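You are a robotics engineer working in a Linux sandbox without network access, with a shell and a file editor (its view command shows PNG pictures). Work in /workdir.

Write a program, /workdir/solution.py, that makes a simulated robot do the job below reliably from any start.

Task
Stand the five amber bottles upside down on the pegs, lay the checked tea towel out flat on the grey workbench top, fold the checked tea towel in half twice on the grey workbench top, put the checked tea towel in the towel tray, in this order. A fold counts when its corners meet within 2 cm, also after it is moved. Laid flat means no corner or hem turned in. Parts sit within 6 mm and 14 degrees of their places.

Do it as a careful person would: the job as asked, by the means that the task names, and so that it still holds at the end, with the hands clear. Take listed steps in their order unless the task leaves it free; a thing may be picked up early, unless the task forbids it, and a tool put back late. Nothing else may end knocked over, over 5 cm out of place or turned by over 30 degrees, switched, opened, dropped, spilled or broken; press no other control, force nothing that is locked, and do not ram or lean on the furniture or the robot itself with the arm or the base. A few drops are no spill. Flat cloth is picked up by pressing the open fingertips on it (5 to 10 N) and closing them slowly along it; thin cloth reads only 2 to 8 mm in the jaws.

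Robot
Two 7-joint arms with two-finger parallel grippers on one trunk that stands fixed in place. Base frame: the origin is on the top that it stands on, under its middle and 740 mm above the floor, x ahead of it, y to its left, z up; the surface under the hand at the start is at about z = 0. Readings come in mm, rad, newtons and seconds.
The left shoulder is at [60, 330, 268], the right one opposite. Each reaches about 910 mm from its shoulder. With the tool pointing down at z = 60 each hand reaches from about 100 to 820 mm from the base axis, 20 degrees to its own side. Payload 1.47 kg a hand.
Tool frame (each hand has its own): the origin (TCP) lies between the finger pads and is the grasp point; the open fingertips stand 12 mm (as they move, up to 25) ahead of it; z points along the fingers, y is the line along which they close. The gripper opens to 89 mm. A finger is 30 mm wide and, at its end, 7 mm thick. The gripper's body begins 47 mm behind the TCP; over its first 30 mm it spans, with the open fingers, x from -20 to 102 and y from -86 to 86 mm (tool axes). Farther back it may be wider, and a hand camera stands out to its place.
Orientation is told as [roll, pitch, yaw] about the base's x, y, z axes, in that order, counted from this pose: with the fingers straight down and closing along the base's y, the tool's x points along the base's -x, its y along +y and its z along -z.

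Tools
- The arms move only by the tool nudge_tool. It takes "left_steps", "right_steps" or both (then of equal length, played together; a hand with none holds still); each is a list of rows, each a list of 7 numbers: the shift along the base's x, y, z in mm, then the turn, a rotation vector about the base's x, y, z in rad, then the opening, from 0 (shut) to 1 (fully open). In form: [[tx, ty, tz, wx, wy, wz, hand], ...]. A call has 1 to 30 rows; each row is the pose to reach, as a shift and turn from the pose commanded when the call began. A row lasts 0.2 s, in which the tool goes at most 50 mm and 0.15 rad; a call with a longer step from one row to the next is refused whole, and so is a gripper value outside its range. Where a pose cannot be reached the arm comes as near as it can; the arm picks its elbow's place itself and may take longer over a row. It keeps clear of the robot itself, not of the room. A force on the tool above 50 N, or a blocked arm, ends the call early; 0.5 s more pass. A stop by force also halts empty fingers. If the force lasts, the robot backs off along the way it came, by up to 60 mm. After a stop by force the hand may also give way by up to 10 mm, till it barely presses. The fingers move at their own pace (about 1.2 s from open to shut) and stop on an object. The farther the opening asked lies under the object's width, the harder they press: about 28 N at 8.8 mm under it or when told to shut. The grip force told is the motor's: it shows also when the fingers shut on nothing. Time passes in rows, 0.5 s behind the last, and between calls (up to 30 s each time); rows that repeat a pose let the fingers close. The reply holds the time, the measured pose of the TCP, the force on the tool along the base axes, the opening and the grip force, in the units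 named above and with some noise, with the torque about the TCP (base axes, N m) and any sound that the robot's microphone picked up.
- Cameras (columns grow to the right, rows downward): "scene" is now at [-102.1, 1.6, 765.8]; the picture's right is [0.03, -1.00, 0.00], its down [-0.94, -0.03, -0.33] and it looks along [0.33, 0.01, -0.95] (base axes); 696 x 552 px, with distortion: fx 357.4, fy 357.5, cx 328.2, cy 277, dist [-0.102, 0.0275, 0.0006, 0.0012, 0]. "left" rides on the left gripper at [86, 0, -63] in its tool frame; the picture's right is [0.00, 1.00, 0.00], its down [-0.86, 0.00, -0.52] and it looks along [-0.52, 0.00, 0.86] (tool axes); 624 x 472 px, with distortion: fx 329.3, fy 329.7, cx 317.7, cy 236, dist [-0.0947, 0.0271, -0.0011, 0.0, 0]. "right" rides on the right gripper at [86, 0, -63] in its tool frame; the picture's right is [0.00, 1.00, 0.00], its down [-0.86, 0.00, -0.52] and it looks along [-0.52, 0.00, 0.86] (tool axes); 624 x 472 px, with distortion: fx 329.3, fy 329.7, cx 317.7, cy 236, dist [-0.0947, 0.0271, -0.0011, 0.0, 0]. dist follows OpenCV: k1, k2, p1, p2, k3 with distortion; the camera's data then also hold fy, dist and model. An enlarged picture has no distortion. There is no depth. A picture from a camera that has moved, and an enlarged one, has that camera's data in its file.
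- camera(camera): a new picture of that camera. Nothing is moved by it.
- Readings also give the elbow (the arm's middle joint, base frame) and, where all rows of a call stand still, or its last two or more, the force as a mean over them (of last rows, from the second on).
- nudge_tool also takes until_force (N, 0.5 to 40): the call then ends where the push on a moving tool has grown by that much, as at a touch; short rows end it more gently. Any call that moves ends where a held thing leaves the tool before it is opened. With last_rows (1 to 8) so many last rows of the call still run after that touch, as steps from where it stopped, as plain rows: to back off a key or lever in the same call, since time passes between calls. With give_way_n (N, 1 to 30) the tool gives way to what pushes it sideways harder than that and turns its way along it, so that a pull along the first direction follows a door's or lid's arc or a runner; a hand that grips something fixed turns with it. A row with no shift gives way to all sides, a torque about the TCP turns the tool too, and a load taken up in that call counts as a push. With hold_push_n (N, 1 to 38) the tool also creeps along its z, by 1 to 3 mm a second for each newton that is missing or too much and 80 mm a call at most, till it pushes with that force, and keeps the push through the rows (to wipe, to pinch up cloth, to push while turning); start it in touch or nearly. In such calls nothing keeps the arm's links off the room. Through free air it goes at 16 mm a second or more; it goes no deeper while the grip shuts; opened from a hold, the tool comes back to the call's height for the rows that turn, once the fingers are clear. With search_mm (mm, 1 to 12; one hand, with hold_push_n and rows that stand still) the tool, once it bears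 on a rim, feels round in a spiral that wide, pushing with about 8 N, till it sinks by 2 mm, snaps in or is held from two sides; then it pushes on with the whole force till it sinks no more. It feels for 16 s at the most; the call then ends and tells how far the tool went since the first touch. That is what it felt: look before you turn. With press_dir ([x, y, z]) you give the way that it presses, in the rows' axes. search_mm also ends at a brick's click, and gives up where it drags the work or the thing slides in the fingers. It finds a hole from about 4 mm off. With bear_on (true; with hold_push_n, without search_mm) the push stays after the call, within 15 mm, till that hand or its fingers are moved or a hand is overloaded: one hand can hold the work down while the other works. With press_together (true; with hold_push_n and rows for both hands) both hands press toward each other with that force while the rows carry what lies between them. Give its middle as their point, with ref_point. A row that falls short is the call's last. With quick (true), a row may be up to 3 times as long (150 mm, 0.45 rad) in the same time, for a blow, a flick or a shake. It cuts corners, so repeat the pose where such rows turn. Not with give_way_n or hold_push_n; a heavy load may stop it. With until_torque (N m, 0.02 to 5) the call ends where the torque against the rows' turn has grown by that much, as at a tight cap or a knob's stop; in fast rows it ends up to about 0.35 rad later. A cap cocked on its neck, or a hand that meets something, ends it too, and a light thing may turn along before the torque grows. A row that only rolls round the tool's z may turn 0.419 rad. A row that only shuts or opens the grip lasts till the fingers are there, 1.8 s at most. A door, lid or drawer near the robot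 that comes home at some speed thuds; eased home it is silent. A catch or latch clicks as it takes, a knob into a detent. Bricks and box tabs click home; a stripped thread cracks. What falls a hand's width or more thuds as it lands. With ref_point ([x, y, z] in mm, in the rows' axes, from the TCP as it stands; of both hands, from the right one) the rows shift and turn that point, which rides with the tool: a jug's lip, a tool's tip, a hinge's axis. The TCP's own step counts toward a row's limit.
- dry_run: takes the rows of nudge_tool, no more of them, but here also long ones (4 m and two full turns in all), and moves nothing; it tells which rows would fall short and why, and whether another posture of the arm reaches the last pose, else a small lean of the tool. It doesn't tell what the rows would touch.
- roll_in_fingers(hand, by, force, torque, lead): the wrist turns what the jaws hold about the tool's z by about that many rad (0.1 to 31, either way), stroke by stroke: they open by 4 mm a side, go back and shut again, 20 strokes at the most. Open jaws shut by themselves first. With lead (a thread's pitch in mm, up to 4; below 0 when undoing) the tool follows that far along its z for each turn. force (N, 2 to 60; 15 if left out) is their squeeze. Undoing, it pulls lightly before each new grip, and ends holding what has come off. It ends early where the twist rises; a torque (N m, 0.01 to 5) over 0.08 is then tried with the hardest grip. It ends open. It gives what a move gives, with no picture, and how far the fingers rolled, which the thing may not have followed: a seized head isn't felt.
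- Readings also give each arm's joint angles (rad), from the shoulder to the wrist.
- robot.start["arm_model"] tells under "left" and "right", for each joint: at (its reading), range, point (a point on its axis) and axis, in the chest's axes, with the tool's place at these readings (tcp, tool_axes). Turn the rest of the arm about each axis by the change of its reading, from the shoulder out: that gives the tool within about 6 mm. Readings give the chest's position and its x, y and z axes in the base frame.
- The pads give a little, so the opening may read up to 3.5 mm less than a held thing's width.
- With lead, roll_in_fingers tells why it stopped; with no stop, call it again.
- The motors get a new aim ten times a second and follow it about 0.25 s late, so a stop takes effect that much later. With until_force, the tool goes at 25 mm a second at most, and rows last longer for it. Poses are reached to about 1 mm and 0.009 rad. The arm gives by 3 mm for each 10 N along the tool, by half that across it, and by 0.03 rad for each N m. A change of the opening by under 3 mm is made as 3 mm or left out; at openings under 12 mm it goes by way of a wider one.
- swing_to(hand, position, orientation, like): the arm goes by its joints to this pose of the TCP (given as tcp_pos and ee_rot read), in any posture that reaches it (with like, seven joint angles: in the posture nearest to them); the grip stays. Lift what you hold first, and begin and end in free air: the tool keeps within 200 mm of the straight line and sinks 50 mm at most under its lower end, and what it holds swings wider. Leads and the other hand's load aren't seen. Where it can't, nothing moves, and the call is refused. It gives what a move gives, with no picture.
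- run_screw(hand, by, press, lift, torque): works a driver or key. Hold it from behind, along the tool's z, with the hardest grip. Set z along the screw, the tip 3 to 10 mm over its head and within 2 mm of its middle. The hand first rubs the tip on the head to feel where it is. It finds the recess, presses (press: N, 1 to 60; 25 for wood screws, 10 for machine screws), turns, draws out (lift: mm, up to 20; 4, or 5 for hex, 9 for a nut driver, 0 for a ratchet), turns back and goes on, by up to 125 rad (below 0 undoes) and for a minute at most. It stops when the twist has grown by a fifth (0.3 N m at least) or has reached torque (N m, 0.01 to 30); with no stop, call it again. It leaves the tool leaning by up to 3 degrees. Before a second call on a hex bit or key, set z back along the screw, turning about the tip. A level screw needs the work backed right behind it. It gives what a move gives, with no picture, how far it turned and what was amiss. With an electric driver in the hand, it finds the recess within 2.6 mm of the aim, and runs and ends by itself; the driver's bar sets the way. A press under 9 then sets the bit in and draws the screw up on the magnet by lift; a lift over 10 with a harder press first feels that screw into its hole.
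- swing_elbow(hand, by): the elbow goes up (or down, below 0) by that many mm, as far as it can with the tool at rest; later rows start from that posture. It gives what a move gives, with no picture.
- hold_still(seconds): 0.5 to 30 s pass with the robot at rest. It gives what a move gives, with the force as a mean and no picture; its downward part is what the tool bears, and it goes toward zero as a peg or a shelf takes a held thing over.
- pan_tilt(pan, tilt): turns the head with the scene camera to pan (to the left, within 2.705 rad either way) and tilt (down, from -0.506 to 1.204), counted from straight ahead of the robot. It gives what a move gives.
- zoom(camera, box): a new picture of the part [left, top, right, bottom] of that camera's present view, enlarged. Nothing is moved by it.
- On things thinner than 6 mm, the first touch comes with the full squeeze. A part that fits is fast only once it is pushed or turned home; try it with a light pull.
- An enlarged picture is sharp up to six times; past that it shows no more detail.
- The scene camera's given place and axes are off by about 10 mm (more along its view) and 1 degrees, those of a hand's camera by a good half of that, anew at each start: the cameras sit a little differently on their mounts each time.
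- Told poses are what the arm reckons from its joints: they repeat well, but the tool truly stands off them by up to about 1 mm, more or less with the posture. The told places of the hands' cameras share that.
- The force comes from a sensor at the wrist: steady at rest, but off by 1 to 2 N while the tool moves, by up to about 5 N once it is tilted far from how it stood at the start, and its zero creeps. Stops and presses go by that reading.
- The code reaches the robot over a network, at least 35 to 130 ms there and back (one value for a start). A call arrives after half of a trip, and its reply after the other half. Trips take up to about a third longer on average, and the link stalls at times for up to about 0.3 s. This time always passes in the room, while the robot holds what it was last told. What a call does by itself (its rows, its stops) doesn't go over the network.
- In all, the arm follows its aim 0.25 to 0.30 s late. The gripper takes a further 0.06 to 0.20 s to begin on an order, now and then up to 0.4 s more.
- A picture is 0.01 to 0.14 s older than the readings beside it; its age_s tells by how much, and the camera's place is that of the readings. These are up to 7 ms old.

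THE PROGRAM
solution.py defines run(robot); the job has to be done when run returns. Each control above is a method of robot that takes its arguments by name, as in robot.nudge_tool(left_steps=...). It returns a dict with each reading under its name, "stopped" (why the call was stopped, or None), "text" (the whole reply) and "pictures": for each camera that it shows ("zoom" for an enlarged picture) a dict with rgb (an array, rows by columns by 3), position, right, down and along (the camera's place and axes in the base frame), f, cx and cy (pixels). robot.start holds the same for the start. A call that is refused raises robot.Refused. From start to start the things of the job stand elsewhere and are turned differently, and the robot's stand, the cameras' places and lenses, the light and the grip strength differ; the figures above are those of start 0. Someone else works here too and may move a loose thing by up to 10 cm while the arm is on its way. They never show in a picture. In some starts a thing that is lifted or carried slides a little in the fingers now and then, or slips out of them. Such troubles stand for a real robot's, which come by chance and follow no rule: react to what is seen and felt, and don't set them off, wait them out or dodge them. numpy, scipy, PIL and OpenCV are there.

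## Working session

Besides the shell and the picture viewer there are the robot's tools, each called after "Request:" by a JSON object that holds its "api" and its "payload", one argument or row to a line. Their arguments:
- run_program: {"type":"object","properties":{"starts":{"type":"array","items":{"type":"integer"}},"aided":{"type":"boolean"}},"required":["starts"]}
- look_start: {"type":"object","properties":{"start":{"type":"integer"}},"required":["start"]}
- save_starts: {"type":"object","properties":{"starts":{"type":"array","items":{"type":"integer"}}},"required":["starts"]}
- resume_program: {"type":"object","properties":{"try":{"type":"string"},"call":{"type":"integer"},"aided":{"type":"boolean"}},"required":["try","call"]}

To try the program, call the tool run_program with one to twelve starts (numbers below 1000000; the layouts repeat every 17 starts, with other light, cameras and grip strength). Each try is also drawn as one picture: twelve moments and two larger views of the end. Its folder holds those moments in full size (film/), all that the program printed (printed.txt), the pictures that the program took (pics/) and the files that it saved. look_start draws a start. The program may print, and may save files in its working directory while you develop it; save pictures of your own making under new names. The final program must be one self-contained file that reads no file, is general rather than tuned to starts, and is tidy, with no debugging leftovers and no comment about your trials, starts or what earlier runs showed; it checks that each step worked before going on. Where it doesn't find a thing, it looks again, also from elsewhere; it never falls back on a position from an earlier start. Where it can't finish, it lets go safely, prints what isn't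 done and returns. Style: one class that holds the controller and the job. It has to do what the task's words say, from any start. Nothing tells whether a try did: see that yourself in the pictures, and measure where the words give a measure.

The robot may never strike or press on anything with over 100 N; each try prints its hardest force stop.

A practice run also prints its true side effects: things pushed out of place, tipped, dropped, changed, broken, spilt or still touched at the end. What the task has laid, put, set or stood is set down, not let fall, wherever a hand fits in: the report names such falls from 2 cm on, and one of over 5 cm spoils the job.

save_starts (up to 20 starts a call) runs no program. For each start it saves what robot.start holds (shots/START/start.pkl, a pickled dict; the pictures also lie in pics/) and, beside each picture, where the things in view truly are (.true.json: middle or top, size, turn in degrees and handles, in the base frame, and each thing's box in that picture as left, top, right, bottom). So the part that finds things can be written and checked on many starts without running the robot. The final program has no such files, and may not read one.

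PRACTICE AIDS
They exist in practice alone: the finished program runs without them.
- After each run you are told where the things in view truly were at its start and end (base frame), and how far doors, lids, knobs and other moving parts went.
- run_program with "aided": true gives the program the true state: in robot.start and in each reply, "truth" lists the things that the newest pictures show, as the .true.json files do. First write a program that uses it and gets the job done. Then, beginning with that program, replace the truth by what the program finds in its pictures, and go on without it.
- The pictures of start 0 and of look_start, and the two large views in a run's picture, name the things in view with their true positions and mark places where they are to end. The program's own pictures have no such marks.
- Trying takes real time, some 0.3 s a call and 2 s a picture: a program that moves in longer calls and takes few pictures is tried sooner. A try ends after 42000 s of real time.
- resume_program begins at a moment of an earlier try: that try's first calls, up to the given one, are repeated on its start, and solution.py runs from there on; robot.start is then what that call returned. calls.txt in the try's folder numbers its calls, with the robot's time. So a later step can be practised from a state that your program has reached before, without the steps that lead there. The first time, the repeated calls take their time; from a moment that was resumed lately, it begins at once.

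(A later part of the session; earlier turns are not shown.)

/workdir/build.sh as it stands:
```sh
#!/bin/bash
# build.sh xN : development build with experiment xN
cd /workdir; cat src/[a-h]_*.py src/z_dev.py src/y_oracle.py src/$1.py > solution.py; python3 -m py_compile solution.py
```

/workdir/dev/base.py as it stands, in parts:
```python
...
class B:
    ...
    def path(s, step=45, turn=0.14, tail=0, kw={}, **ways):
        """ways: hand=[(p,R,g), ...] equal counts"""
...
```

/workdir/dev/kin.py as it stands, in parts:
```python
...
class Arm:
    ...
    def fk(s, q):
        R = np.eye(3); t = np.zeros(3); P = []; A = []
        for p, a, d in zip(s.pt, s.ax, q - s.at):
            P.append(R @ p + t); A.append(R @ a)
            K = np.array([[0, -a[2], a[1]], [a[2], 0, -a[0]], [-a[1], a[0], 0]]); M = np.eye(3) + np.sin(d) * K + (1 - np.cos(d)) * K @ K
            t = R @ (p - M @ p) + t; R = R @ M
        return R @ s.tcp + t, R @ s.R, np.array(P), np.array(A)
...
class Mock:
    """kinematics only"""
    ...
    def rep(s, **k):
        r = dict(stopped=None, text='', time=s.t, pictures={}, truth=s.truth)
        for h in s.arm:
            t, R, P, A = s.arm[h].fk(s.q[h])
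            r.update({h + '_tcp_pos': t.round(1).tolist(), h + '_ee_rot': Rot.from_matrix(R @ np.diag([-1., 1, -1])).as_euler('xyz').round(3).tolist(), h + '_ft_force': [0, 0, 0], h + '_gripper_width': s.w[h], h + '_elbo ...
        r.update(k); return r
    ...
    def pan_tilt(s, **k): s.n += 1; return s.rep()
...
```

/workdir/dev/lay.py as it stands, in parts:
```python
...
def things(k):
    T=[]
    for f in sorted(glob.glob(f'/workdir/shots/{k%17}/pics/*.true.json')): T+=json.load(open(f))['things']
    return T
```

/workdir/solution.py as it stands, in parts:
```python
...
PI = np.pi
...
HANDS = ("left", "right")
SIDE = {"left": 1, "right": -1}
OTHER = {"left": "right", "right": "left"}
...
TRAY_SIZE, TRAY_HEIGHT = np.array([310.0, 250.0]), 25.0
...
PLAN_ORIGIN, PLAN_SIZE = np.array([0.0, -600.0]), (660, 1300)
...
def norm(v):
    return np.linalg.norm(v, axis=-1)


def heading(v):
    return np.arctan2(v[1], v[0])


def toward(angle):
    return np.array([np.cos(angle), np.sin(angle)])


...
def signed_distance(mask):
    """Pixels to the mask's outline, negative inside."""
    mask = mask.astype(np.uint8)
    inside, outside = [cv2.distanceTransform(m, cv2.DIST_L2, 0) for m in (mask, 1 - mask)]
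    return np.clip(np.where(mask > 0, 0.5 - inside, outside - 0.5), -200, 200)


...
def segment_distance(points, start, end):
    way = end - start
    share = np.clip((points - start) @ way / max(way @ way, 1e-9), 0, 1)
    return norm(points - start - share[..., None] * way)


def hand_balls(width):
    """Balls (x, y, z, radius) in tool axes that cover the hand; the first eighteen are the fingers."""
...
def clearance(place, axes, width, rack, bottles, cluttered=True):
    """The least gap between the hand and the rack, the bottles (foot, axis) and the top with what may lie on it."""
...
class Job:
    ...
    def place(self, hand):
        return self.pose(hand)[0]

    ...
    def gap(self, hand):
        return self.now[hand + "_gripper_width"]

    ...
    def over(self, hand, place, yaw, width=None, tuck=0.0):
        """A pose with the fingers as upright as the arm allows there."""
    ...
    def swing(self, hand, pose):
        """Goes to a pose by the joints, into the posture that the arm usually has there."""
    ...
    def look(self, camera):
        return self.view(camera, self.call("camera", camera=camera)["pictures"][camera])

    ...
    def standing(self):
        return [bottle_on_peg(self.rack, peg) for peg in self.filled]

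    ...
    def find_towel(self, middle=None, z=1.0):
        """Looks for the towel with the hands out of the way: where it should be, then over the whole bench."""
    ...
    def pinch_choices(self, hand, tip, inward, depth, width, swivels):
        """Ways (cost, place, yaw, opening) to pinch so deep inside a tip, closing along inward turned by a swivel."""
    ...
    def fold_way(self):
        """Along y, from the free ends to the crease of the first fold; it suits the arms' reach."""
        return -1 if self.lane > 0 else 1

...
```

```bash
cd /workdir; cat src/g_job.py src/z_dev.py src/y_oracle.py src/x1.py src/x4.py; cat dev/kin.py dev/mk.py dev/lay.py dev/off.py; cat dev/lg.sh dev/pn.py dev/tm.py
```

```text
    # ------------------------------------------------------------ the job

    def towel_state(self, towel, highest):
        """How far the towel has come, judged by its outline, but no further than highest."""
        corners, missing = fit_sheet(towel)
        right, far, left, near = side_lengths(corners)
        long, short = np.array([right, left]), np.array([far, near])
        square = abs(heading(corners[1] + corners[2] - corners[0] - corners[3]))
        halved = np.all(np.abs(short - TOWEL_LENGTH / 2) < 14)
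        quartered = halved and np.all(np.abs(long - TOWEL_WIDTH / 2) < 14)
        in_tray = np.all(np.abs((corners - self.tray[:2]) @ np.c_[toward(self.tray[2]), toward(self.tray[2] + PI / 2)]) < TRAY_SIZE / 2 + 3)
        in_lane = square < 0.3 and self.bounds[0] - 70 < corners[:, 1].min() and corners[:, 1].max() < self.bounds[1] + 70
        self.log("state", highest, corners.round().astype(int).tolist(), side_lengths(corners).round(1), missing.round(1))  # DEV
        tests = {STOWED: quartered and in_tray,
                 QUARTERED: quartered and in_lane,
                 HALVED: halved and in_lane and np.all(np.abs(long - TOWEL_WIDTH) < 16),
                 FLAT: in_lane and long.min() > 0.95 * TOWEL_LENGTH and short.min() > 0.955 * TOWEL_WIDTH and missing.max() < 10,
                 ROUGH: in_lane and long.min() > 0.7 * TOWEL_LENGTH and far > 0.88 * TOWEL_WIDTH and missing[1:3].max() < 25,
                 CRUMPLED: True}
        return max(state for state, passed in tests.items() if passed and state <= highest)

    def handle_towel(self):
        """Looks at the towel and takes the next step from the state that it is in, till it lies folded in the tray."""
        steps = (self.spread, self.spread_again, self.fold_across, self.fold_along, self.stow)
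        towel, state = self.find_towel(), CRUMPLED
        for _ in range(self.patience):
            try:
                steps[state](towel)
            except (RuntimeError, self.robot.Refused) as trouble:
                print("trying again, as", trouble)
                self.log("TROUBLE", str(trouble)[:150])  # DEV
                self.put_down()
            towel = self.find_towel(self.tray[1], 7.0) if state == QUARTERED else self.find_towel()
            state = self.towel_state(towel, state + 1)
            self.log("STATE", state)  # DEV
            if state == STOWED:
                return
        raise RuntimeError("the towel is not folded and in the tray")

    def tidy_up(self):
        """Puts the tray back where it stood, and takes the hands clear."""
        self.park()
        if self.tray_home is not None and self.find_tray() and norm((self.tray - self.tray_home) * [1, 1, 150]) > 25:
            self.move_tray(self.tray_home)


# ======== development harness
import pickle, time, traceback
LOG, TAGS = [], []
np.set_printoptions(suppress=True, precision=3, linewidth=250)
def _log(self, *a):
    LOG.append('   ' + ' '.join(str(np.round(x, 2).tolist() if isinstance(x, (np.ndarray, float, np.floating)) or isinstance(x, list) and x and isinstance(x[0], float) else x) for x in a))
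_call = Job.call
def _dev_call(self, name, **kw):
    t = time.time(); self.n = getattr(self, 'n', 0) + 1
    r = _call(self, name, **kw)
    hs = [h for h in HANDS if h + '_steps' in kw or kw.get('hand') == h]
    who = [f.name for f in traceback.extract_stack()[:-1] if f.name not in ('go', 'attempt', 'rows', 'look', 'look_from', '<listcomp>', 'swing', 'grip', 'zoom', '<lambda>')][-1]
    LOG.append('#%d %s %s t=%.1f r%.0f %s %s' % (self.n, who, name[:5], self.now['time'], time.time() - t, (r.get('stopped') or '')[:150],
               ' '.join('%s%s%s F%s w%s q%s' % (h[0], r[h + '_tcp_pos'], r[h + '_ee_rot'], r[h + '_ft_force'], r[h + '_gripper_width'], np.round(r[h + '_joint angles'], 2).tolist()) for h in hs)))
    for key in r:
        if 'sound' in key or 'hear' in key: LOG.append('   SOUND %s' % r[key])
    if r.get('pictures'):
        self.truth = r.get('truth', [])
        for c, p in r['pictures'].items():
            TAGS.append(dict(tag=getattr(self, 'tag', None) or who, n=self.n, cam=kw.get('camera'), truth=self.truth, err=self.camera_error[kw.get('camera')].copy(), pic={k: v for k, v in p.items() if k != 'rgb'},
                             rep={k: v for k, v in self.now.items() if k not in ('pictures', 'text', 'truth')}))
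        self.tag = None
    return r
Job.log, Job.call = _log, _dev_call
ARM_MODEL = {'left': {'at': [1.06552, -0.39706, -0.3927, 2.11063, -0.15097, 1.4029, -2.41571], 'range': [[-3.05433, 3.05433], [-2.02458, 2.05949], [-3.05433, 3.05433], [-0.05236, 3.15905], [-3.05433, 3.05433], [-1.65806, 3.10669], [-3.05433, 3.05433]], 'point': [[60.0, 330.0, 0.0], [60.0, 330.0, 0.0], [5.2, 429.1, 270.2], [44.4, 399.7, 289.0], [314.2, 175.7, 307.1], [314.2, 175.7, 307.1], [371.0, 125.3, 210.1]], 'axis': [[0.0, 0.0, -1.0], [0.8751, 0.484, 0.0], [0.1872, -0.3384, -0.9222], [0.6377, 0.756, -0.148], [-0.7372, 0.6546, 0.1676], [0.664, 0.7477, 0.0003], [0.0001, -0.0005, 1.0]], 'slides': [False, False, False, False, False, False, False], 'tcp': [371.0, 125.4, 60.3], 'tool_axes': [[-1.0, 0.0004, 0.0001], [0.0004, 1.0, 0.0005], [-0.0001, 0.0005, -1.0]]}, 'right': {'at': [1.0081, -0.46548, -0.35867, 2.08445, -0.1576, 1.49802, -2.44224], 'range': [[-3.05433, 3.05433], [-2.02458, 2.05949], [-3.05433, 3.05433], [-0.05236, 3.15905], [-3.05433, 3.05433], [-1.65806, 3.10669], [-3.05433, 3.05433]], 'point': [[60.0, -330.0, 0.0], [60.0, -330.0, 0.0], [-10.2, -441.2, 261.9], [28.9, -413.9, 283.9], [303.0, -200.6, 335.3], [303.0, -200.6, 335.3], [361.2, -151.7, 238.2]], 'axis': [[0.0, 0.0, 1.0], [-0.8458, 0.5334, 0.0], [-0.2394, -0.3797, 0.8936], [-0.6247, 0.7648, 0.1576], [0.765, 0.6399, -0.073], [-0.6416, 0.7671, 0.001], [-0.0009, 0.0006, -1.0]], 'slides': [False, False, False, False, False, False, False], 'tcp': [361.1, -151.7, 88.4], 'tool_axes': [[-1.0, 0.0029, 0.0009], [0.0029, 1.0, 0.0006], [-0.0009, 0.0006, -1.0]]}}
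def run(robot):
    robot.start.setdefault('arm_model', ARM_MODEL)
    job = Job(robot)
    try:
        experiment(job)
    except Exception:
        LOG.append(traceback.format_exc()); print(traceback.format_exc()[-400:])
    finally:
        open('log.txt', 'w').write('\n'.join(LOG) + '\n'); pickle.dump(TAGS, open('tags.pkl', 'wb'))


# ======== truth logging for development
YC = [15, -65, 74, 60, 92, 55, 60, 63, -47, 55, 28, -31, 55, 70, -37, 112, 52]
def thing(job, name, key='centre'):
    for t in getattr(job, 'truth', []):
        if name in t['name'] and key in t: return t
def _note(self, towel):
    t = thing(self, 'checked')
    if t: c = np.array(t['own_corners']); self.log('T', c.astype(int).tolist(), t.get('lies_open'), 'spread %.1f' % norm(c[:, None] - c[None]).max())
def _peek(self, tag):
    if not self.robot.start.get('truth'): return
    self.tag = tag; self.look('scene')
    t = thing(self, 'checked')
    if t: self.log('P', tag, np.array(t['own_corners']).astype(int).tolist(), *[v for h in HANDS for v in ((self.place(h) + 25 * self.pose(h)[1][:, 2]).round().astype(int).tolist(), self.gap(h))])
Job.note, Job.peek = _note, _peek
def experiment(job):
    for h in HANDS: job.swing(h, job.over(h, [470, SIDE[h] * 340, 300], PI))
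    job.calibrate_head()
    job.lane = YC[layout(job) if thing(job, 'rack') else 0]
    job.park(); job.tag = 'bench'; job.look('scene')
    for y in (-250, 50, 350):
        job.tag = 'bench'; job.zoom([[x, y + d, 0] for x in (30, 600) for d in (-220, 220)])
    job.stand_bottles()
    job.park(); job.tag = 'after'; job.look('scene')
def experiment(job):
    """cloth only, rack from the truth"""
    job.calibrate_head()
    t = thing(job, 'rack') or [t for t in job.robot.start['truth'] if 'rack' in t['name']][0]
    job.rack = np.array([*t['centre'][:2], 94, np.radians(t['yaw']), 0, 0]); job.filled = list(range(5))
    job.survey_bench()
    try: job.handle_towel()
    finally: job.tidy_up()
import numpy as np, pickle
from scipy.spatial.transform import Rotation as Rot
class Arm:
    def __init__(s, m, chest):
        s.at = np.array(m['at']); s.lim = np.array(m['range']); s.pt = np.array(m['point']) + chest; s.ax = np.array(m['axis'])
        s.ax /= np.linalg.norm(s.ax, axis=1)[:, None]
        s.tcp = np.array(m['tcp']) + chest; s.R = Rot.from_matrix(np.array(m['tool_axes']).T).as_matrix()
    def fk(s, q):
        R = np.eye(3); t = np.zeros(3); P = []; A = []
        for p, a, d in zip(s.pt, s.ax, q - s.at):
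            P.append(R @ p + t); A.append(R @ a)
            K = np.array([[0, -a[2], a[1]], [a[2], 0, -a[0]], [-a[1], a[0], 0]]); M = np.eye(3) + np.sin(d) * K + (1 - np.cos(d)) * K @ K
            t = R @ (p - M @ p) + t; R = R @ M
        return R @ s.tcp + t, R @ s.R, np.array(P), np.array(A)
    def ik(s, q, p, R, W=np.ones(7)):
        q = np.array(q, float)
        for i in range(60):
            t, M, P, A = s.fk(q)
            e = np.r_[(p - t) / 300, Rot.from_matrix(R @ M.T).as_rotvec()]
            if np.abs(e).max() < 1e-3: break
            J = np.vstack([np.cross(A, t - P).T / 300, A.T]) * W
            free = np.ones(7)
            for _ in range(2):
                Jf = J * free
                d = W * free * (Jf.T @ np.linalg.solve(Jf @ Jf.T + 1e-3 * np.eye(6), e))
                hit = ((q + d < s.lim[:, 0] + .02) & (d < 0)) | ((q + d > s.lim[:, 1] - .02) & (d > 0))
                if not hit.any(): break
                free[hit] = 0
            q = np.clip(q + d * min(1, 0.1 / np.abs(d).max()), s.lim[:, 0], s.lim[:, 1])
        return q, np.linalg.norm(e[:3]) * 300, np.linalg.norm(e[3:])
def seg_dist(a, b, c, d):
    t = np.linspace(0, 1, 9)[:, None]
    return np.linalg.norm((a + (b - a) * t)[:, None] - (c + (d - c) * t)[None], axis=2).min()
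def caps(arm, q):
    t, R, P, A = arm.fk(q); z = R[:, 2]; x = R[:, 0]; y = R[:, 1]
    return [('fing', t + 15 * z, t - 40 * z, 30), ('link', t - 55 * z - 45 * y, t - 55 * z + 45 * y, 25), ('body', t - 85 * z, t - 240 * z, 52), ('cam', t + 86 * x - 63 * z, t + 40 * x - 130 * z, 22), ('wrist', t - 247 * z, P[5], 60), ('fore', P[5], P[3], 60), ('upper', P[3], P[1], 60), ('base', P[1] * [1, 1, 0], P[1], 60)]
class Mock:
    """kinematics only"""
    class Refused(Exception): pass
    def __init__(s, k, verbose=True):
        s.start = pickle.load(open(f'/workdir/shots/{k}/start.pkl', 'rb')); s.v = verbose
        import json; s.truth = json.load(open(f'/workdir/shots/{k}/pics/000_scene.true.json'))['things']; s.start['truth'] = s.truth
        s.arm = {h: Arm(s.start['arm_model'][h], np.array(s.start['chest position'])) for h in ('left', 'right')}
        s.q = {h: np.array(s.start[h + '_joint angles']) for h in s.arm}; s.w = {h: 88.8 for h in s.arm}; s.t = 0; s.n = 0
    def rep(s, **k):
        r = dict(stopped=None, text='', time=s.t, pictures={}, truth=s.truth)
        for h in s.arm:
            t, R, P, A = s.arm[h].fk(s.q[h])
            r.update({h + '_tcp_pos': t.round(1).tolist(), h + '_ee_rot': Rot.from_matrix(R @ np.diag([-1., 1, -1])).as_euler('xyz').round(3).tolist(), h + '_ft_force': [0, 0, 0], h + '_gripper_width': s.w[h], h + '_elbow': P[3].round().tolist(), h + '_joint angles': s.q[h].round(3).tolist()})
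        r.update(k); return r
    def nudge_tool(s, left_steps=None, right_steps=None, **kw):
        s.n += 1; rows = {h: r for h, r in (('left', left_steps), ('right', right_steps)) if r}; org = {h: s.arm[h].fk(s.q[h])[:2] for h in rows}
        notes = {}; gap = (1e9,); eb = 1e9
        for i in range(len(next(iter(rows.values())))):
            for h in rows:
                r = np.array(rows[h][i]); pr = np.array(rows[h][i - 1]) if i else np.zeros(7)
                if np.linalg.norm(r[:3] - pr[:3]) > (150 if kw.get('quick') else 50) or (Rot.from_rotvec(r[3:6]) * Rot.from_rotvec(pr[3:6]).inv()).magnitude() > 0.15: notes['STEP'] = i
                q0 = s.q[h]; s.q[h], ep, er = s.arm[h].ik(s.q[h], org[h][0] + r[:3], Rot.from_rotvec(r[3:6]).as_matrix() @ org[h][1]); s.w[h] = max(3, r[6] * 88.8)
                if ep > 2 or er > .02: notes.setdefault('SHORT ' + h, (i, round(ep), round(er, 2)))
                if np.abs(s.q[h] - q0).max() > 0.45: notes.setdefault('FAST ' + h, i)
                if (np.minimum(s.q[h] - s.arm[h].lim[:, 0], s.arm[h].lim[:, 1] - s.q[h]) < 0.05).any(): notes.setdefault('LIMIT ' + h, (i, int(np.argmin(np.minimum(s.q[h] - s.arm[h].lim[:, 0], s.arm[h].lim[:, 1] - s.q[h]))) + 1))
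                eb = min(eb, s.arm[h].fk(s.q[h])[2][3][0])
            gap = min(gap, min((round(seg_dist(a[1], a[2], b[1], b[2]) - a[3] - b[3]), a[0], b[0]) for a in caps(s.arm['left'], s.q['left']) for b in caps(s.arm['right'], s.q['right'])))
            s.t += 0.2
        s.t += 0.6; r = s.rep()
        if gap[0] < 25: notes['GAP'] = gap
        if eb < -100: notes['ELBOW'] = round(eb)
        if s.v or notes: print(s.n, notes, *[h[0] + str(np.round(r[h + '_tcp_pos']).astype(int).tolist()) + (str(np.round(r[h + '_joint angles'], 2).tolist()) if s.v else '') for h in rows])
        return r
    def camera(s, camera): s.n += 1; return s.rep(pictures={camera: s.start['pictures'][camera]})
    def zoom(s, camera, box): s.n += 1; return s.rep(pictures={'zoom': s.start['pictures'][camera]})
    def hold_still(s, seconds): s.n += 1; return s.rep()
    def pan_tilt(s, **k): s.n += 1; return s.rep()
    def swing_to(s, hand, position, orientation, like):
        s.n += 1; R = Rot.from_euler('xyz', orientation).as_matrix() @ np.diag([-1., 1, -1])
        s.q[hand], ep, er = s.arm[hand].ik(like, np.array(position), R); s.t += 3
        if s.v or ep > 2: print(s.n, 'swing', hand, round(ep), np.round(like, 2), s.q[hand].round(2))
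        return s.rep()
"""mk.py v|q starts : kinematic dry run of solution.py with an ideal towel"""
import sys, os; sys.path.insert(0, '/workdir/dev'); from kin import *; from lay import things
g = {}; exec(open('/workdir/solution.py').read(), g); os.chdir('/tmp'); J = g['Job']
def shot(self, tag, wide=False, y=None):
    y = self.lane; w = -1 if y > 0 else 1
    return np.array(dict(heap=[[270, -32 - 100 * (y < 0), 1]] * 4, tip=[[0, 0, 0]] * 2 + [[290, y + 70, 1]] * 2, laid=[[490, y - 130, 95]] * 3 + [[295, y + 15, 1]],
        flat=[[92, y - 154, 1], [535, y - 154, 1], [535, y + 154, 1], [92, y + 154, 1]], flat2=[[85, y - 145, 1], [535, y - 154, 1], [535, y + 154, 1], [85, y + 145, 1]],
        fold1=[[522, y - w * 100, 1], [522, y - w * 100, 1], [214, y - w * 100, 1], [214, y - w * 100, 1]], fold2=[[365, y - w * 100, 1]] * 4, lower=[[560, y - w * 100, 160]] * 2 + [[362, y - w * 100, 1]] * 2, rough=[[105, y - 145, 1], [515, y - 154, 1], [545, y + 154, 1], [105, y + 145, 1]]).get(tag, [[0, 0, 0]] * 4), float)
J.shot = shot
for k in sys.argv[2:]:
    print('==', k); m = Mock(int(k), sys.argv[1] == 'v'); m.truth = m.start['truth'] = things(int(k)); g['LOG'].clear(); g['run'](m); print('calls', m.n, 'time', round(m.t))
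import json, glob, numpy as np
def things(k):
    T=[]
    for f in sorted(glob.glob(f'/workdir/shots/{k%17}/pics/*.true.json')): T+=json.load(open(f))['things']
    return T
import sys,pickle,time; sys.path.insert(0,'/workdir/dev'); from tag import *
from kin import Mock
exec(open('/workdir/solution.py').read())
def mkjob(k): return Job(Mock(k%17,False))
def mk(job,t):
    job.now=t['rep']
    if 'err' in t: job.camera_error[t['cam']]=t['err'].copy()
    return job.view(t['cam'],load(t))
#!/bin/bash
# lg.sh run k : the notes, stops and the moves' ends in short
grep -v "^  File\|^    [~a-z]\|   bottle \[" /workdir/runs/$1_start$2/log.txt | grep "^   \|stopped\|Error" | sed 's/the commanded pose.*far along as//; s/the force on the tool changed by as much as was asked;/FORCE/; s/ q\[.*//' | cut -c1-${3:-150}
"""pn.py run out cols width k:n,n ... : montage by call number"""
import sys, subprocess; sys.path.insert(0,'/workdir/dev')
from tag import *
run,out,cols,w=sys.argv[1:5]; fs=[]
for a in sys.argv[5:]:
    k,ns=a.split(':'); T=shots(run,k)
    for n in ns.split(','): fs+=[t['file'] for t in T if str(t.get('n'))==n or t['tag']==n]
subprocess.run(['python3','/workdir/dev/mont.py',out,cols,w,*fs])
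"""tm.py run tags starts : towel outlines, corners"""
exec(open('/workdir/dev/orth.py').read())
def bench_grey(view):
    p=plan_view(view); return usual_grey(p[300:1100,280:500])
def crop(im,y0,y1,x0=20,x1=620): return np.ascontiguousarray(im[y0+600:y1+600,x0:x1].transpose(1,0,2)[::-1,::-1])
def draw(p,tw,y,sheet=False,x0=20,x1=620,hw=230):
    im=crop(p,y-hw,y+hw,x0,x1); px=lambda q:(int(round(y+hw-1-q[1])),int(round(x1-1-q[0])))
    if tw is None: return im
    for q in tw['outline']: cv2.circle(im,px(q),0,(0,255,0))
    if sheet:
        for q in fit_sheet(tw)[0]: cv2.circle(im,px(q),3,(0,0,255))
    else:
        for d,t,a in outline_corners(tw):
            if d<4: cv2.line(im,px(t),px(t+25*toward(a)),(0,0,255),2); cv2.putText(im,'%.1f'%d,px(t-14*toward(a)),0,.6,(255,255,0),2)
    return im
if __name__=='__main__':
    run,tags=sys.argv[1:3]; ims=[]; names=[]
    for k in map(int,sys.argv[3:]):
        j=mkjob(k); T=shots(run,k); v=mk(j,[t for t in T if t['tag'] in('scene','bench')][0]); g=bench_grey(v); e=bench_edge(plan_view(v),g)
        for tag in tags.split(','):
            for t in [t for t in T if t['tag']==tag][-1:]:
                p=plan_view(mk(j,t)); tw=towel_view(p,g,e); y=YC[k%17]
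                ims.append(draw(p,tw,y,tag in('rough','flat','fold1','fold2','lower'),*((120,560) if tag in('heap','tip','laid') else (20,620)))); names.append(f'{k}{tag}')
    save(ims,min(6,len(ims)),330 if len(ims)>4 else 460,names=names)
```

```bash
cd /workdir; python3 - <<'E'
import sys; sys.path.insert(0,'dev')
from lay import things
for k in (0,2):
    seen=set()
    for t in things(k):
        if t['name'] in seen: continue
        seen.add(t['name']); print({a:b for a,b in t.items() if a not in('box',)})
E
cat src/x3.py
```

```text
{'name': 'draining rack', 'centre': [277.0, -320.0, 52.0], 'size': [270.0, 70.0, 85.0], 'yaw': -101.0, 'tilt': 0, 'foot_top_z': [9.0, 94.0]}
{'name': 'amber bottle', 'centre': [452.0, -396.0, 27.0], 'size': [36.0, 36.0, 92.0], 'yaw': 91.0, 'tilt': 90, 'foot_top_z': [8.0, 46.0]}
{'name': 'checked tea towel', 'centre': [263.0, 110.0, 23.0], 'corners': [[354.0, 159.0, 11.0], [220.0, 238.0, 9.0], [157.0, 29.0, 10.0], [270.0, -31.0, 1.0]], 'top_z': 80.0, 'own_corners': [[270.0, -31.0, 1.0], [325.0, 90.0, 2.0], [213.0, 196.0, 16.0], [191.0, 89.0, 1.0]], 'lies_open': 0.26}
{'name': 'grey workbench top', 'top': [123.0, 28.0, 0.0], 'size': [1420.0, 810.0], 'yaw': 90.0}
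{'name': 'towel tray', 'top': [328.0, 337.0, 4.0], 'size': [242.0, 302.0], 'yaw': 106.0}
{'name': 'rinsing board', 'centre': [376.0, -292.0, 8.0], 'size': [290.0, 254.0, 16.0], 'yaw': 91.0, 'tilt': 0, 'foot_top_z': [0.0, 16.0]}
{'name': 'draining rack', 'centre': [308.0, -229.0, 52.0], 'size': [270.0, 70.0, 85.0], 'yaw': -98.0, 'tilt': 0, 'foot_top_z': [9.0, 94.0]}
{'name': 'amber bottle', 'centre': [415.0, -406.0, 27.0], 'size': [36.0, 36.0, 92.0], 'yaw': 82.0, 'tilt': 90, 'foot_top_z': [8.0, 46.0]}
{'name': 'checked tea towel', 'centre': [261.0, 110.0, 19.0], 'corners': [[351.0, 170.0, 11.0], [219.0, 238.0, 12.0], [148.0, 25.0, 9.0], [270.0, -32.0, 1.0]], 'top_z': 79.0, 'own_corners': [[270.0, -32.0, 1.0], [325.0, 89.0, 2.0], [211.0, 198.0, 1.0], [190.0, 63.0, 1.0]], 'lies_open': 0.27}
{'name': 'grey workbench top', 'top': [123.0, 28.0, 0.0], 'size': [1420.0, 810.0], 'yaw': 90.0}
{'name': 'towel tray', 'top': [348.0, 373.0, 4.0], 'size': [242.0, 302.0], 'yaw': 94.0}
{'name': 'rinsing board', 'centre': [357.0, -290.0, 8.0], 'size': [290.0, 254.0, 16.0], 'yaw': 82.0, 'tilt': 0, 'foot_top_z': [0.0, 16.0]}
ORDER = [13, 9, 5, 3, 2, 7, 12, 0, 1, 8, 11, 14]
def first_corner(self):
    c = self.shot('heap'); return c[0, :2], 1.1
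def trailing_corner(self):
    c = self.shot('tip'); d = self.place('right')[:2] - c[2, :2]; self.log('trail', norm(d))
    return (c[2, :2], heading(d)) if norm(d) > 190 and c[2, 2] < 15 else None
def flap_corner(self):
    c = self.shot('laid'); a = heading(self.place('right')[:2] - c[3, :2]); self.log('side', norm(c[3] - c[0]))
    if norm(c[3] - c[0]) < 235: return None
    along, inward, closing = dict(P2=(56, 16, 0), P3=(30, 30, -PI / 4), P4=(50, 50, PI / 4), P5=(16, 56, PI / 2))[self.style]
    place = c[3, :2] + along * toward(a) + inward * toward(a + PI / 2)
    return place - 25 * toward(a + closing), a + closing
def fold_goal(self):
    c = self.shot('lower'); low, held = c[self.free].mean(0), c[self.held].mean(0)
    hand = self.corner_hand; place, axes = self.pose(hand)
    if not hasattr(self, 'depth'):
        d = unit(np.cross(axes[:, 1], [0, 1, 0])); d *= -np.sign(d[2]); tip = place + 25 * axes[:, 2] + 15 * np.sin(self.splay[hand]) * d
        self.depth = np.clip((tip - held) @ d, 5, 35); self.log('depth', self.depth)
    return low[0] + self.depth + 2, low[1] - held[1]
Job.first_corner, Job.trailing_corner, Job.flap_corner, Job.fold_goal = first_corner, trailing_corner, flap_corner, fold_goal
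def finish(job):
    lane = job.lane; job.park(); c = job.shot('fold1')
    if np.ptp(c[:, 1]) > 90: return
    job.splay, job.hem_yaw = SPLAY, -PI / 2
    o = np.argsort(c[:, 0]); job.free, job.held = o[:2], o[2:]; corner = c[o[2:], :2].mean(0); way = -1 if lane > 0 else 1
    job.corner_hand = 'left' if way < 0 else 'right'
    ys = sorted([corner[1] + way * 35, corner[1] + way * 197]); job.sides = dict(right=ys[0], left=ys[1])
    job.push_out({h: corner[0] for h in HANDS}, 22)
    if not job.fold_along(): return
    job.park(); c = job.shot('fold2'); o = c[:, :2].mean(0)
    job.log('SPREAD', norm(c[:, None] - c[None]).max())
    if norm(c[:, :2] - o).max() > 70: return
    job.swing('left', job.over('left', [o[0] + 40, o[1] + 20, 200], -1.2 * way)); job.tag = 'stack'; job.look_from('left', [o[0] + 10, o[1] + way * 20, 100], -PI / 2 if way < 0 else PI / 2)
    job.go(left=[job.raised('left', 120)]); job.park()
    ys = sorted([o[1] + way * 32, o[1] + way * 195]); job.sides = dict(right=ys[0], left=ys[1])
    job.push_out({h: o[0] + 151 for h in HANDS}, 27)
    if not job.stow(o[1] + way * 109): return
    job.park(); job.swing('left', job.over('left', [job.tray[0] + 100, job.tray[1], 300], PI)); job.tag = 'tray'; job.look('left')
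    c = job.shot('tray', y=job.tray[1]); job.log('SPREAD', norm(c[:, None] - c[None]).max())
def experiment(job):
    job.scene = job.look('scene'); k = layout(job); lane = job.lane = YC[k]; i = ORDER.index(k) if k in ORDER else 0
    job.style = ['P2', 'P3', 'P4', 'P5'][i % 4]; job.push = [2, 4, 2][i // 4]; job.log('variant', job.style, job.push)
    job.park(); job.shot('scene', True); T = thing(job, 'tray', 'top'); job.tray = np.array([*T['top'][:2], np.radians(T['yaw'] - 90)])
    job.swing('left', job.over('left', [470, lane + 300, 320], .8))
    if not job.spread(): return
    job.park(); c = job.shot('rough'); far, near = sheet(c)
    if norm(far[0] - far[1]) < 270 or far[:, 0].min() < 400: return
    job.splay, job.hem_yaw = dict(left=0.0, right=0.0), job.pair_yaw()
    job.sides = {h: far[j, 1] - SIDE[h] * 35 for j, h in enumerate(HANDS)}
    job.push_out({h: .88 * far[j, 0] + .12 * far[1 - j, 0] for j, h in enumerate(HANDS)}, 22)
    if not job.spread_again(): return
    job.park(); c = job.shot('flat'); far, near = sheet(c)
    if norm(near[0] - near[1]) < 270: return
    ey = unit(near[0] - near[1]); ex = np.array([ey[1], -ey[0]])
    if not job.fold_across(near.mean(0) + ex * 229, heading(ex), 451, 308): return
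    finish(job)
```

```bash
cd /workdir; cat > dev/mk.py <<'E'
"""mk.py v|q starts : kinematic dry run of solution.py (x4) with an ideal towel"""
import sys, os, traceback; sys.path.insert(0, '/workdir/dev'); from kin import *; from lay import things
import cv2
g = {}; exec(open('/workdir/solution.py').read(), g); os.chdir('/tmp'); J = g['Job']; globals().update({k: v for k, v in g.items() if k[0] != '_'})
def poly(c):
    c = np.array(c, float); m = np.zeros(PLAN_SIZE[::-1], np.uint8); cv2.fillPoly(m, [(c - PLAN_ORIGIN).round().astype(np.int32)], 1)
    o = np.vstack([np.linspace(a, b, int(norm(a - b)) + 1)[:-1] for a, b in zip(c, np.roll(c, -1, 0))])
    return dict(outline=o, distance=signed_distance(m), red=np.zeros(m.shape, np.float32))
def rect(x0, x1, y0, y1): return poly([[x0, y0], [x1, y0], [x1, y1], [x0, y1]])
def stack(): return [f.name for f in traceback.extract_stack()]
def see(self, middle=None, reach=235, z=1.0):
    s = stack(); y = self.lane; w = self.fold_way(); ph = getattr(self, 'ph', 0); dy = -100 * (self.robot.k % 17 in (1, 8, 11, 14))
    if 'aim' in s: return rect(250, 500, y - 113, y + 113)
    if ph == 0: return poly(np.array([[270, -32], [354, 159], [220, 238], [157, 29]]) + [0, dy])
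    end = min(y, 65)
    if ph == 1: return poly([[110, end - 140], [530, y - 120], [530, y + 185], [110, end + 150]])
    if ph == 2: return rect(84, 534, y - 154, y + 154)
    if ph == 3: return rect(214, 522, y - 113, y + 113)
    if ph == 4: return rect(245, 399, y - 113, y + 113)
    return rect(self.tray[0] - 77, self.tray[0] + 77, self.tray[1] - 113, self.tray[1] + 113)
J.see_towel = see
def wrapstep(name, ph):
    f = getattr(J, name)
    def h(self, t): self.robot.ph = name; f(self, t); self.ph = ph
    setattr(J, name, h)
for i, n in enumerate(('spread', 'spread_again', 'fold_across', 'fold_along', 'stow')): wrapstep(n, i + 1)
J.loose_corner = lambda self, hand, tried: self.find_towel() and self.pinch_choices(hand, np.array([270., -32 - 100 * (self.robot.k % 17 in (1, 8, 11, 14))]), 1.1, 38, 70, (0, .5, -.5, .9, -.9))
J.trailing_corner = lambda self, hand, tried: self.pinch_choices(hand, np.array([290., self.lane + 70]), heading(self.place(OTHER[hand])[:2] - [290, self.lane + 70]), 26, 54, (0, .4, -.4))
J.flap_corner = lambda self, hand, tried: self.pinch_choices(hand, np.array([295., self.lane + 15]), heading(self.place('right')[:2] - [295, self.lane + 15]) + PI / 4, 42, 54, (PI / 2, PI / 4, 3 * PI / 4))
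def get(job, n): return [t for t in job.robot.truth if n in t['name']][0]
def find_tray(self):
    if self.tray is None: t = get(self, 'tray'); self.tray = np.array([*t['top'][:2], np.radians(t['yaw'] - 90)])
    return True
J.find_tray = find_tray
_mt = J.move_tray
def mt(self, goal):
    print('   move tray', (self.tray * [1, 1, 57.3]).round(), (goal * [1, 1, 57.3]).round()); self.robot.ph = 'tray'
    old = self.park
    def park(*a): old(*a); self.tray = goal
    self.park = park; _mt(self, goal); del self.park
J.move_tray = mt
g['bench_edge'] = lambda *a: 535.5
_blobs = g['blobs']
def fake_blobs(mask, least):
    if 'survey_bench' not in stack(): return _blobs(mask, least)
    t = get(JOB, 'board'); a = np.radians(t['yaw'])
    return [np.array([t['centre'][:2] + sx * t['size'][0] / 2 * toward(a) + sy * t['size'][1] / 2 * toward(a + PI / 2) for sx in (-1, 1) for sy in (-1, 1)]) - PLAN_ORIGIN]
g['blobs'] = fake_blobs
def cal(self):
    global JOB; JOB = self; self.robot.job = self
    for hand in HANDS: self.swing(hand, self.over(hand, [470, SIDE[hand] * 340, 300], PI))
    self.head = self.look('scene')
J.calibrate_head = cal
J.peek = lambda *a: None
J.log = lambda self, *a: a[0] in ('bench', 'TROUBLE', 'straighten', 'pinch', 'diagonal') and print('  ', *[np.round(x, 2) if not isinstance(x, str) else x for x in a])
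_st = J.stretch
def stretch(self, most): return _st(self, min(most, 430) if most > 400 else 240)
J.stretch = stretch
def watch(m):
    job = getattr(m, 'job', None); out = {}
    if job is None or job.rack is None: return out
    for h in HANDS:
        t, R = m.arm[h].fk(m.q[h])[:2]
        balls = hand_balls(m.w[h]); pts = t + balls[:, :3] @ R.T
        c = clearance(t + [0, 0, 0], R, m.w[h], job.rack, job.standing(), False) if t[0] < 480 or t[2] > 60 else 99
        if c < 10: out['CLEAR ' + h] = round(c)
        P = m.arm[h].fk(m.q[h])[2]
        col = min(segment_distance(p[None], P[1] * [1, 1, 0], P[1])[0] - r - 63 for p, r in zip(pts, balls[:, 3]))
        if col < 10: out['BASE ' + h] = round(col)
        if job.tray is not None and m.ph != 'tray':
            q = np.abs((pts[:, :2] - job.tray[:2]) @ np.c_[toward(job.tray[2]), toward(job.tray[2] + PI / 2)]) - TRAY_SIZE / 2
            d = np.hypot(np.where(q.max(1) > 0, norm(np.maximum(q, 0)), np.maximum(0, -q.max(1) - 4)), np.maximum(0, pts[:, 2] - 25)) - balls[:, 3]
            if d.min() < 5: out['TRAY ' + h] = round(d.min())
    return out
for k in sys.argv[2:]:
    print('==', k); m = Mock(int(k), sys.argv[1] == 'v'); m.k = int(k); m.ph = ''; m.watch = watch; m.truth = m.start['truth'] = things(int(k)); g['LOG'].clear(); g['run'](m); print('calls', m.n, 'time', round(m.t))
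E
python3 - <<'E'
import re
s=open('/workdir/dev/kin.py').read()
s=s.replace("""            s.t += 0.2
""","""            s.t += 0.2
            for a, b in getattr(s, 'watch', lambda m: {})(s).items(): notes[a] = min(b, notes.get(a, 99))
""")
s=s.replace("if s.v or notes: print(s.n, notes,","if s.v or notes: print(s.n, getattr(s, 'ph', ''), [f.name for f in __import__('traceback').extract_stack() if f.name not in ('go', 'attempt', 'rows', 'call', '_dev_call', 'together', 'nudge_tool')][-1], notes,")
s=s.replace("    def pan_tilt(","    def swing_elbow(s, **k): s.n += 1; return s.rep()\n    def pan_tilt(")
s=s.replace("if gap[0] < 25","if gap[0] < 15")
open('/workdir/dev/kin.py','w').write(s)
E
./build.sh x4; time python3 dev/mk.py q 9 2 2>&1 | cut -c1-220
```

```text
== 9
   bench 535.5 [-150.49  288.32] 57.25
   pinch right [287.24   1.87] -0.47 70
   pinch left [310.58 111.36] 0.91 54
   diagonal 439.9
   pinch left [336.15  80.66] 0.2 54
78 fold_along fold_along {'LIMIT left': (19, 4), 'FAST right': 19, 'LIMIT right': (21, 7)} l[260, 139, 42] r[260, -46, 44]
79 fold_along drop_hem {'LIMIT left': (0, 4), 'LIMIT right': (0, 7), 'ELBOW': -173} l[249, 146, 155] r[250, -63, 154]
80 fold_along park {'LIMIT right': (0, 7)} r[250, -63, 205]
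83 fold_along park {'ELBOW': -102} l[249, 146, 205]
calls 101 time 247
== 2
   move tray [348. 373.   4.] [348. 388.   0.]
   bench 535.5 [-89.31 262.69] 86.69
   pinch right [287.24   1.87] -0.47 70
   pinch left [310.58 140.8 ] 0.91 54
   diagonal 440.0
   pinch left [336.15 110.08] 0.2 54
66 fold_across pinch {'CLEAR right': 4} l[316, 219, 28] r[316, -45, 28]
67 fold_across pinch {'CLEAR right': 4} l[316, 219, 28] r[316, -45, 28]
86 fold_along fold_along {'LIMIT left': (18, 4), 'FAST right': 19} l[260, 168, 42] r[260, -17, 44]
87 fold_along drop_hem {'LIMIT left': (0, 4), 'FAST left': 5, 'FAST right': 5, 'ELBOW': -229} l[249, 175, 155] r[250, -33, 154]
94 stow slide {'CLEAR right': 4} l[344, 168, 36] r[344, -6, 38]
95 stow slide {'CLEAR right': 4} l[501, 169, 36] r[502, -7, 38]
calls 108 time 259
real	0m15.730s
user	0m15.458s
sys	0m0.505s
```

```bash
cd /workdir; grep -n "def fold_along" -A45 dev/f_cloth_020.py; dev/lg.sh 020 9 | tail -32
```

```text
201:    def fold_along(self):
202-        """Takes the doubled towel by its far side and turns that over onto the near side."""
203-        if not self.take_hem():
204-            return False
205-        self.together(self.hem_way([(self.edge + 10, 100, 0.3), (self.edge + 30, 140, 0.1)]), 20, 1)
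206-        x, shift = self.fold_goal()
207-        self.sides = {hand: y + shift for hand, y in self.sides.items()}
208-        self.together(self.hem_way([(x + 120, 138, -0.05), (x + 55, 88, -0.15)]), 20, 1)
209-        self.peek("flip")  # DEV
210-        x, shift = self.fold_goal()
211-        self.sides = {hand: y + shift for hand, y in self.sides.items()}
212-        self.together(self.hem_way([(x + 12, 32, -0.25), (x, 16, -0.25)]), 15, 1)
213-        self.peek("over")  # DEV
214-        self.drop_hem()
215-        return True
216-
217-    def stow(self, middle):
218-        """Takes the folded towel by its spine, its middle at this y, and lays it down in the tray."""
219-        if not self.take_hem():
220-            return False
221-        self.together(self.hem_way([(self.edge - 20, 90, 0.4), (self.edge - 65, 185, 0.2)]), 25)
222-        centre, angle = self.tray[:2], self.tray[2]
223-
224-        def over_tray(along, z):
225-            places = {hand: np.r_[centre + along * toward(angle) + (self.sides[hand] - middle) * toward(angle + PI / 2), z] for hand in HANDS}
226-            return self.hem_poses(places, (np.interp(places["left"][0], [210, 300, 380], [0.65, 0.4, 0.3]), 0.15), 0, angle)
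227-        self.together([over_tray(-75, 185)], 30, 3)
228-        self.shot("hang3", True)  # DEV
229-        self.together([over_tray(*step) for step in ((-75, 140), (-40, 108), (60, 35), (90, 20))], 18, 1)
230-        self.peek("down")  # DEV
231-        self.drop_hem()
232-        self.go(right=[self.over("right", [430, centre[1] - 220, 250], -PI / 2)], left=[self.over("left", [420, centre[1] + 180, 250], -PI / 2)])
233-        return True
   short 225.35
   T rough [[141, -85, 1], [552, -55, 2], [519, 255, 9], [103, 188, 1]] 0.94 28.0 60.5 59.8
   P above [[138, -84, 1], [553, -58, 1], [542, 250, 9], [102, 191, 1]] 80.1 80.5
   P scooped [[138, -84, 1], [545, -57, 23], [534, 250, 18], [102, 191, 1]] 80.1 80.5
#53 take_hem nudge t=114.5 r17 stopped in row 3 (left hand): FORCE  th l[540.3, 224.4, 51.9][-0.496, -0.005, -1.571] F[-0.2, -1.8, -0.3] w2.1
   stretched [4.1, -3.4]
   P gripped [[138, -84, 1], [535, -61, 46], [526, 254, 40], [102, 191, 1]] 2.1 2.1
   T hang [[566, -121, 7], [531, -103, 456], [531, 204, 443], [575, 182, -4]] 0.08 458.0 2.1 2.1
   T drawn [[534, -133, 2], [127, -102, 51], [117, 206, 43], [552, 178, 0]] 0.95 51.0 2.1 2.1
   T flat [[534, -133, 2], [78, -105, 1], [97, 208, 1], [552, 178, 0]] 1.0 4.0 22.0 22.0
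   T fold1 [[522, 161, 4], [518, 153, 2], [204, 147, 4], [208, 159, 3]] 0.5 17.0 56.3 56.3
   P above [[552, 158, 4], [549, 150, 2], [234, 153, 4], [238, 164, 3]] 80.5 80.5
   P scooped [[544, 157, 26], [541, 149, 20], [234, 153, 4], [238, 164, 3]] 80.5 80.5
#94 take_hem nudge t=197.3 r15 stopped in row 3 (left hand): FORCE  th l[539.7, 127.0, 51.9][-0.51, -0.131, -1.496] F[-0.1, -1.6, -0.4] w2.8
   stretched [1.4, -0.8]
   P gripped [[535, 158, 49], [535, 151, 41], [238, 147, 4], [243, 158, 3]] 2.8 2.8
   T lower [[555, 156, 162], [561, 150, 156], [340, 150, 4], [345, 161, 3]] 0.36 163.0 2.8 2.8
   depth 18.6
   P flip [[413, 159, 108], [417, 152, 103], [340, 150, 4], [345, 161, 3]] 2.8 2.8
   T lower [[413, 159, 108], [417, 152, 103], [340, 150, 4], [345, 161, 3]] 0.26 112.0 2.8 2.8
   P over [[354, 159, 34], [360, 152, 31], [338, 150, 4], [343, 161, 3]] 2.8 2.8
   T fold2 [[335, 161, 2], [349, 155, 6], [338, 151, 1], [343, 162, 2]] 0.27 18.0 21.7 21.7
   SPREAD 15.75
   P above [[398, 161, 2], [411, 156, 6], [401, 151, 1], [405, 162, 2]] 80.1 79.4
   P scooped [[397, 161, 2], [411, 156, 6], [400, 151, 1], [405, 162, 2]] 80.1 79.4
#129 take_hem nudge t=250.0 r14 stopped in row 3 (right hand): FORCE  t l[540.8, 129.7, 52.0][-0.51, -0.129, -1.499] F[-0.3, -2.0, -0.3] w3.8
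   stretched [0.7, -0.5]
   P gripped [[406, 161, 2], [425, 159, 6], [407, 150, 2], [412, 161, 1]] 3.8 4.5
   T hang3 [[268, 530, 57], [263, 528, 80], [280, 521, 55], [269, 528, 57]] 0.06 213.0 3.8 4.5
   P down [[305, 528, 6], [325, 529, 10], [316, 519, 5], [308, 526, 5]] 3.8 4.5
   T tray [[305, 528, 6], [325, 528, 10], [315, 519, 5], [307, 526, 5]] 0.27 20.0 22.0 22.4
   SPREAD 20.4
```

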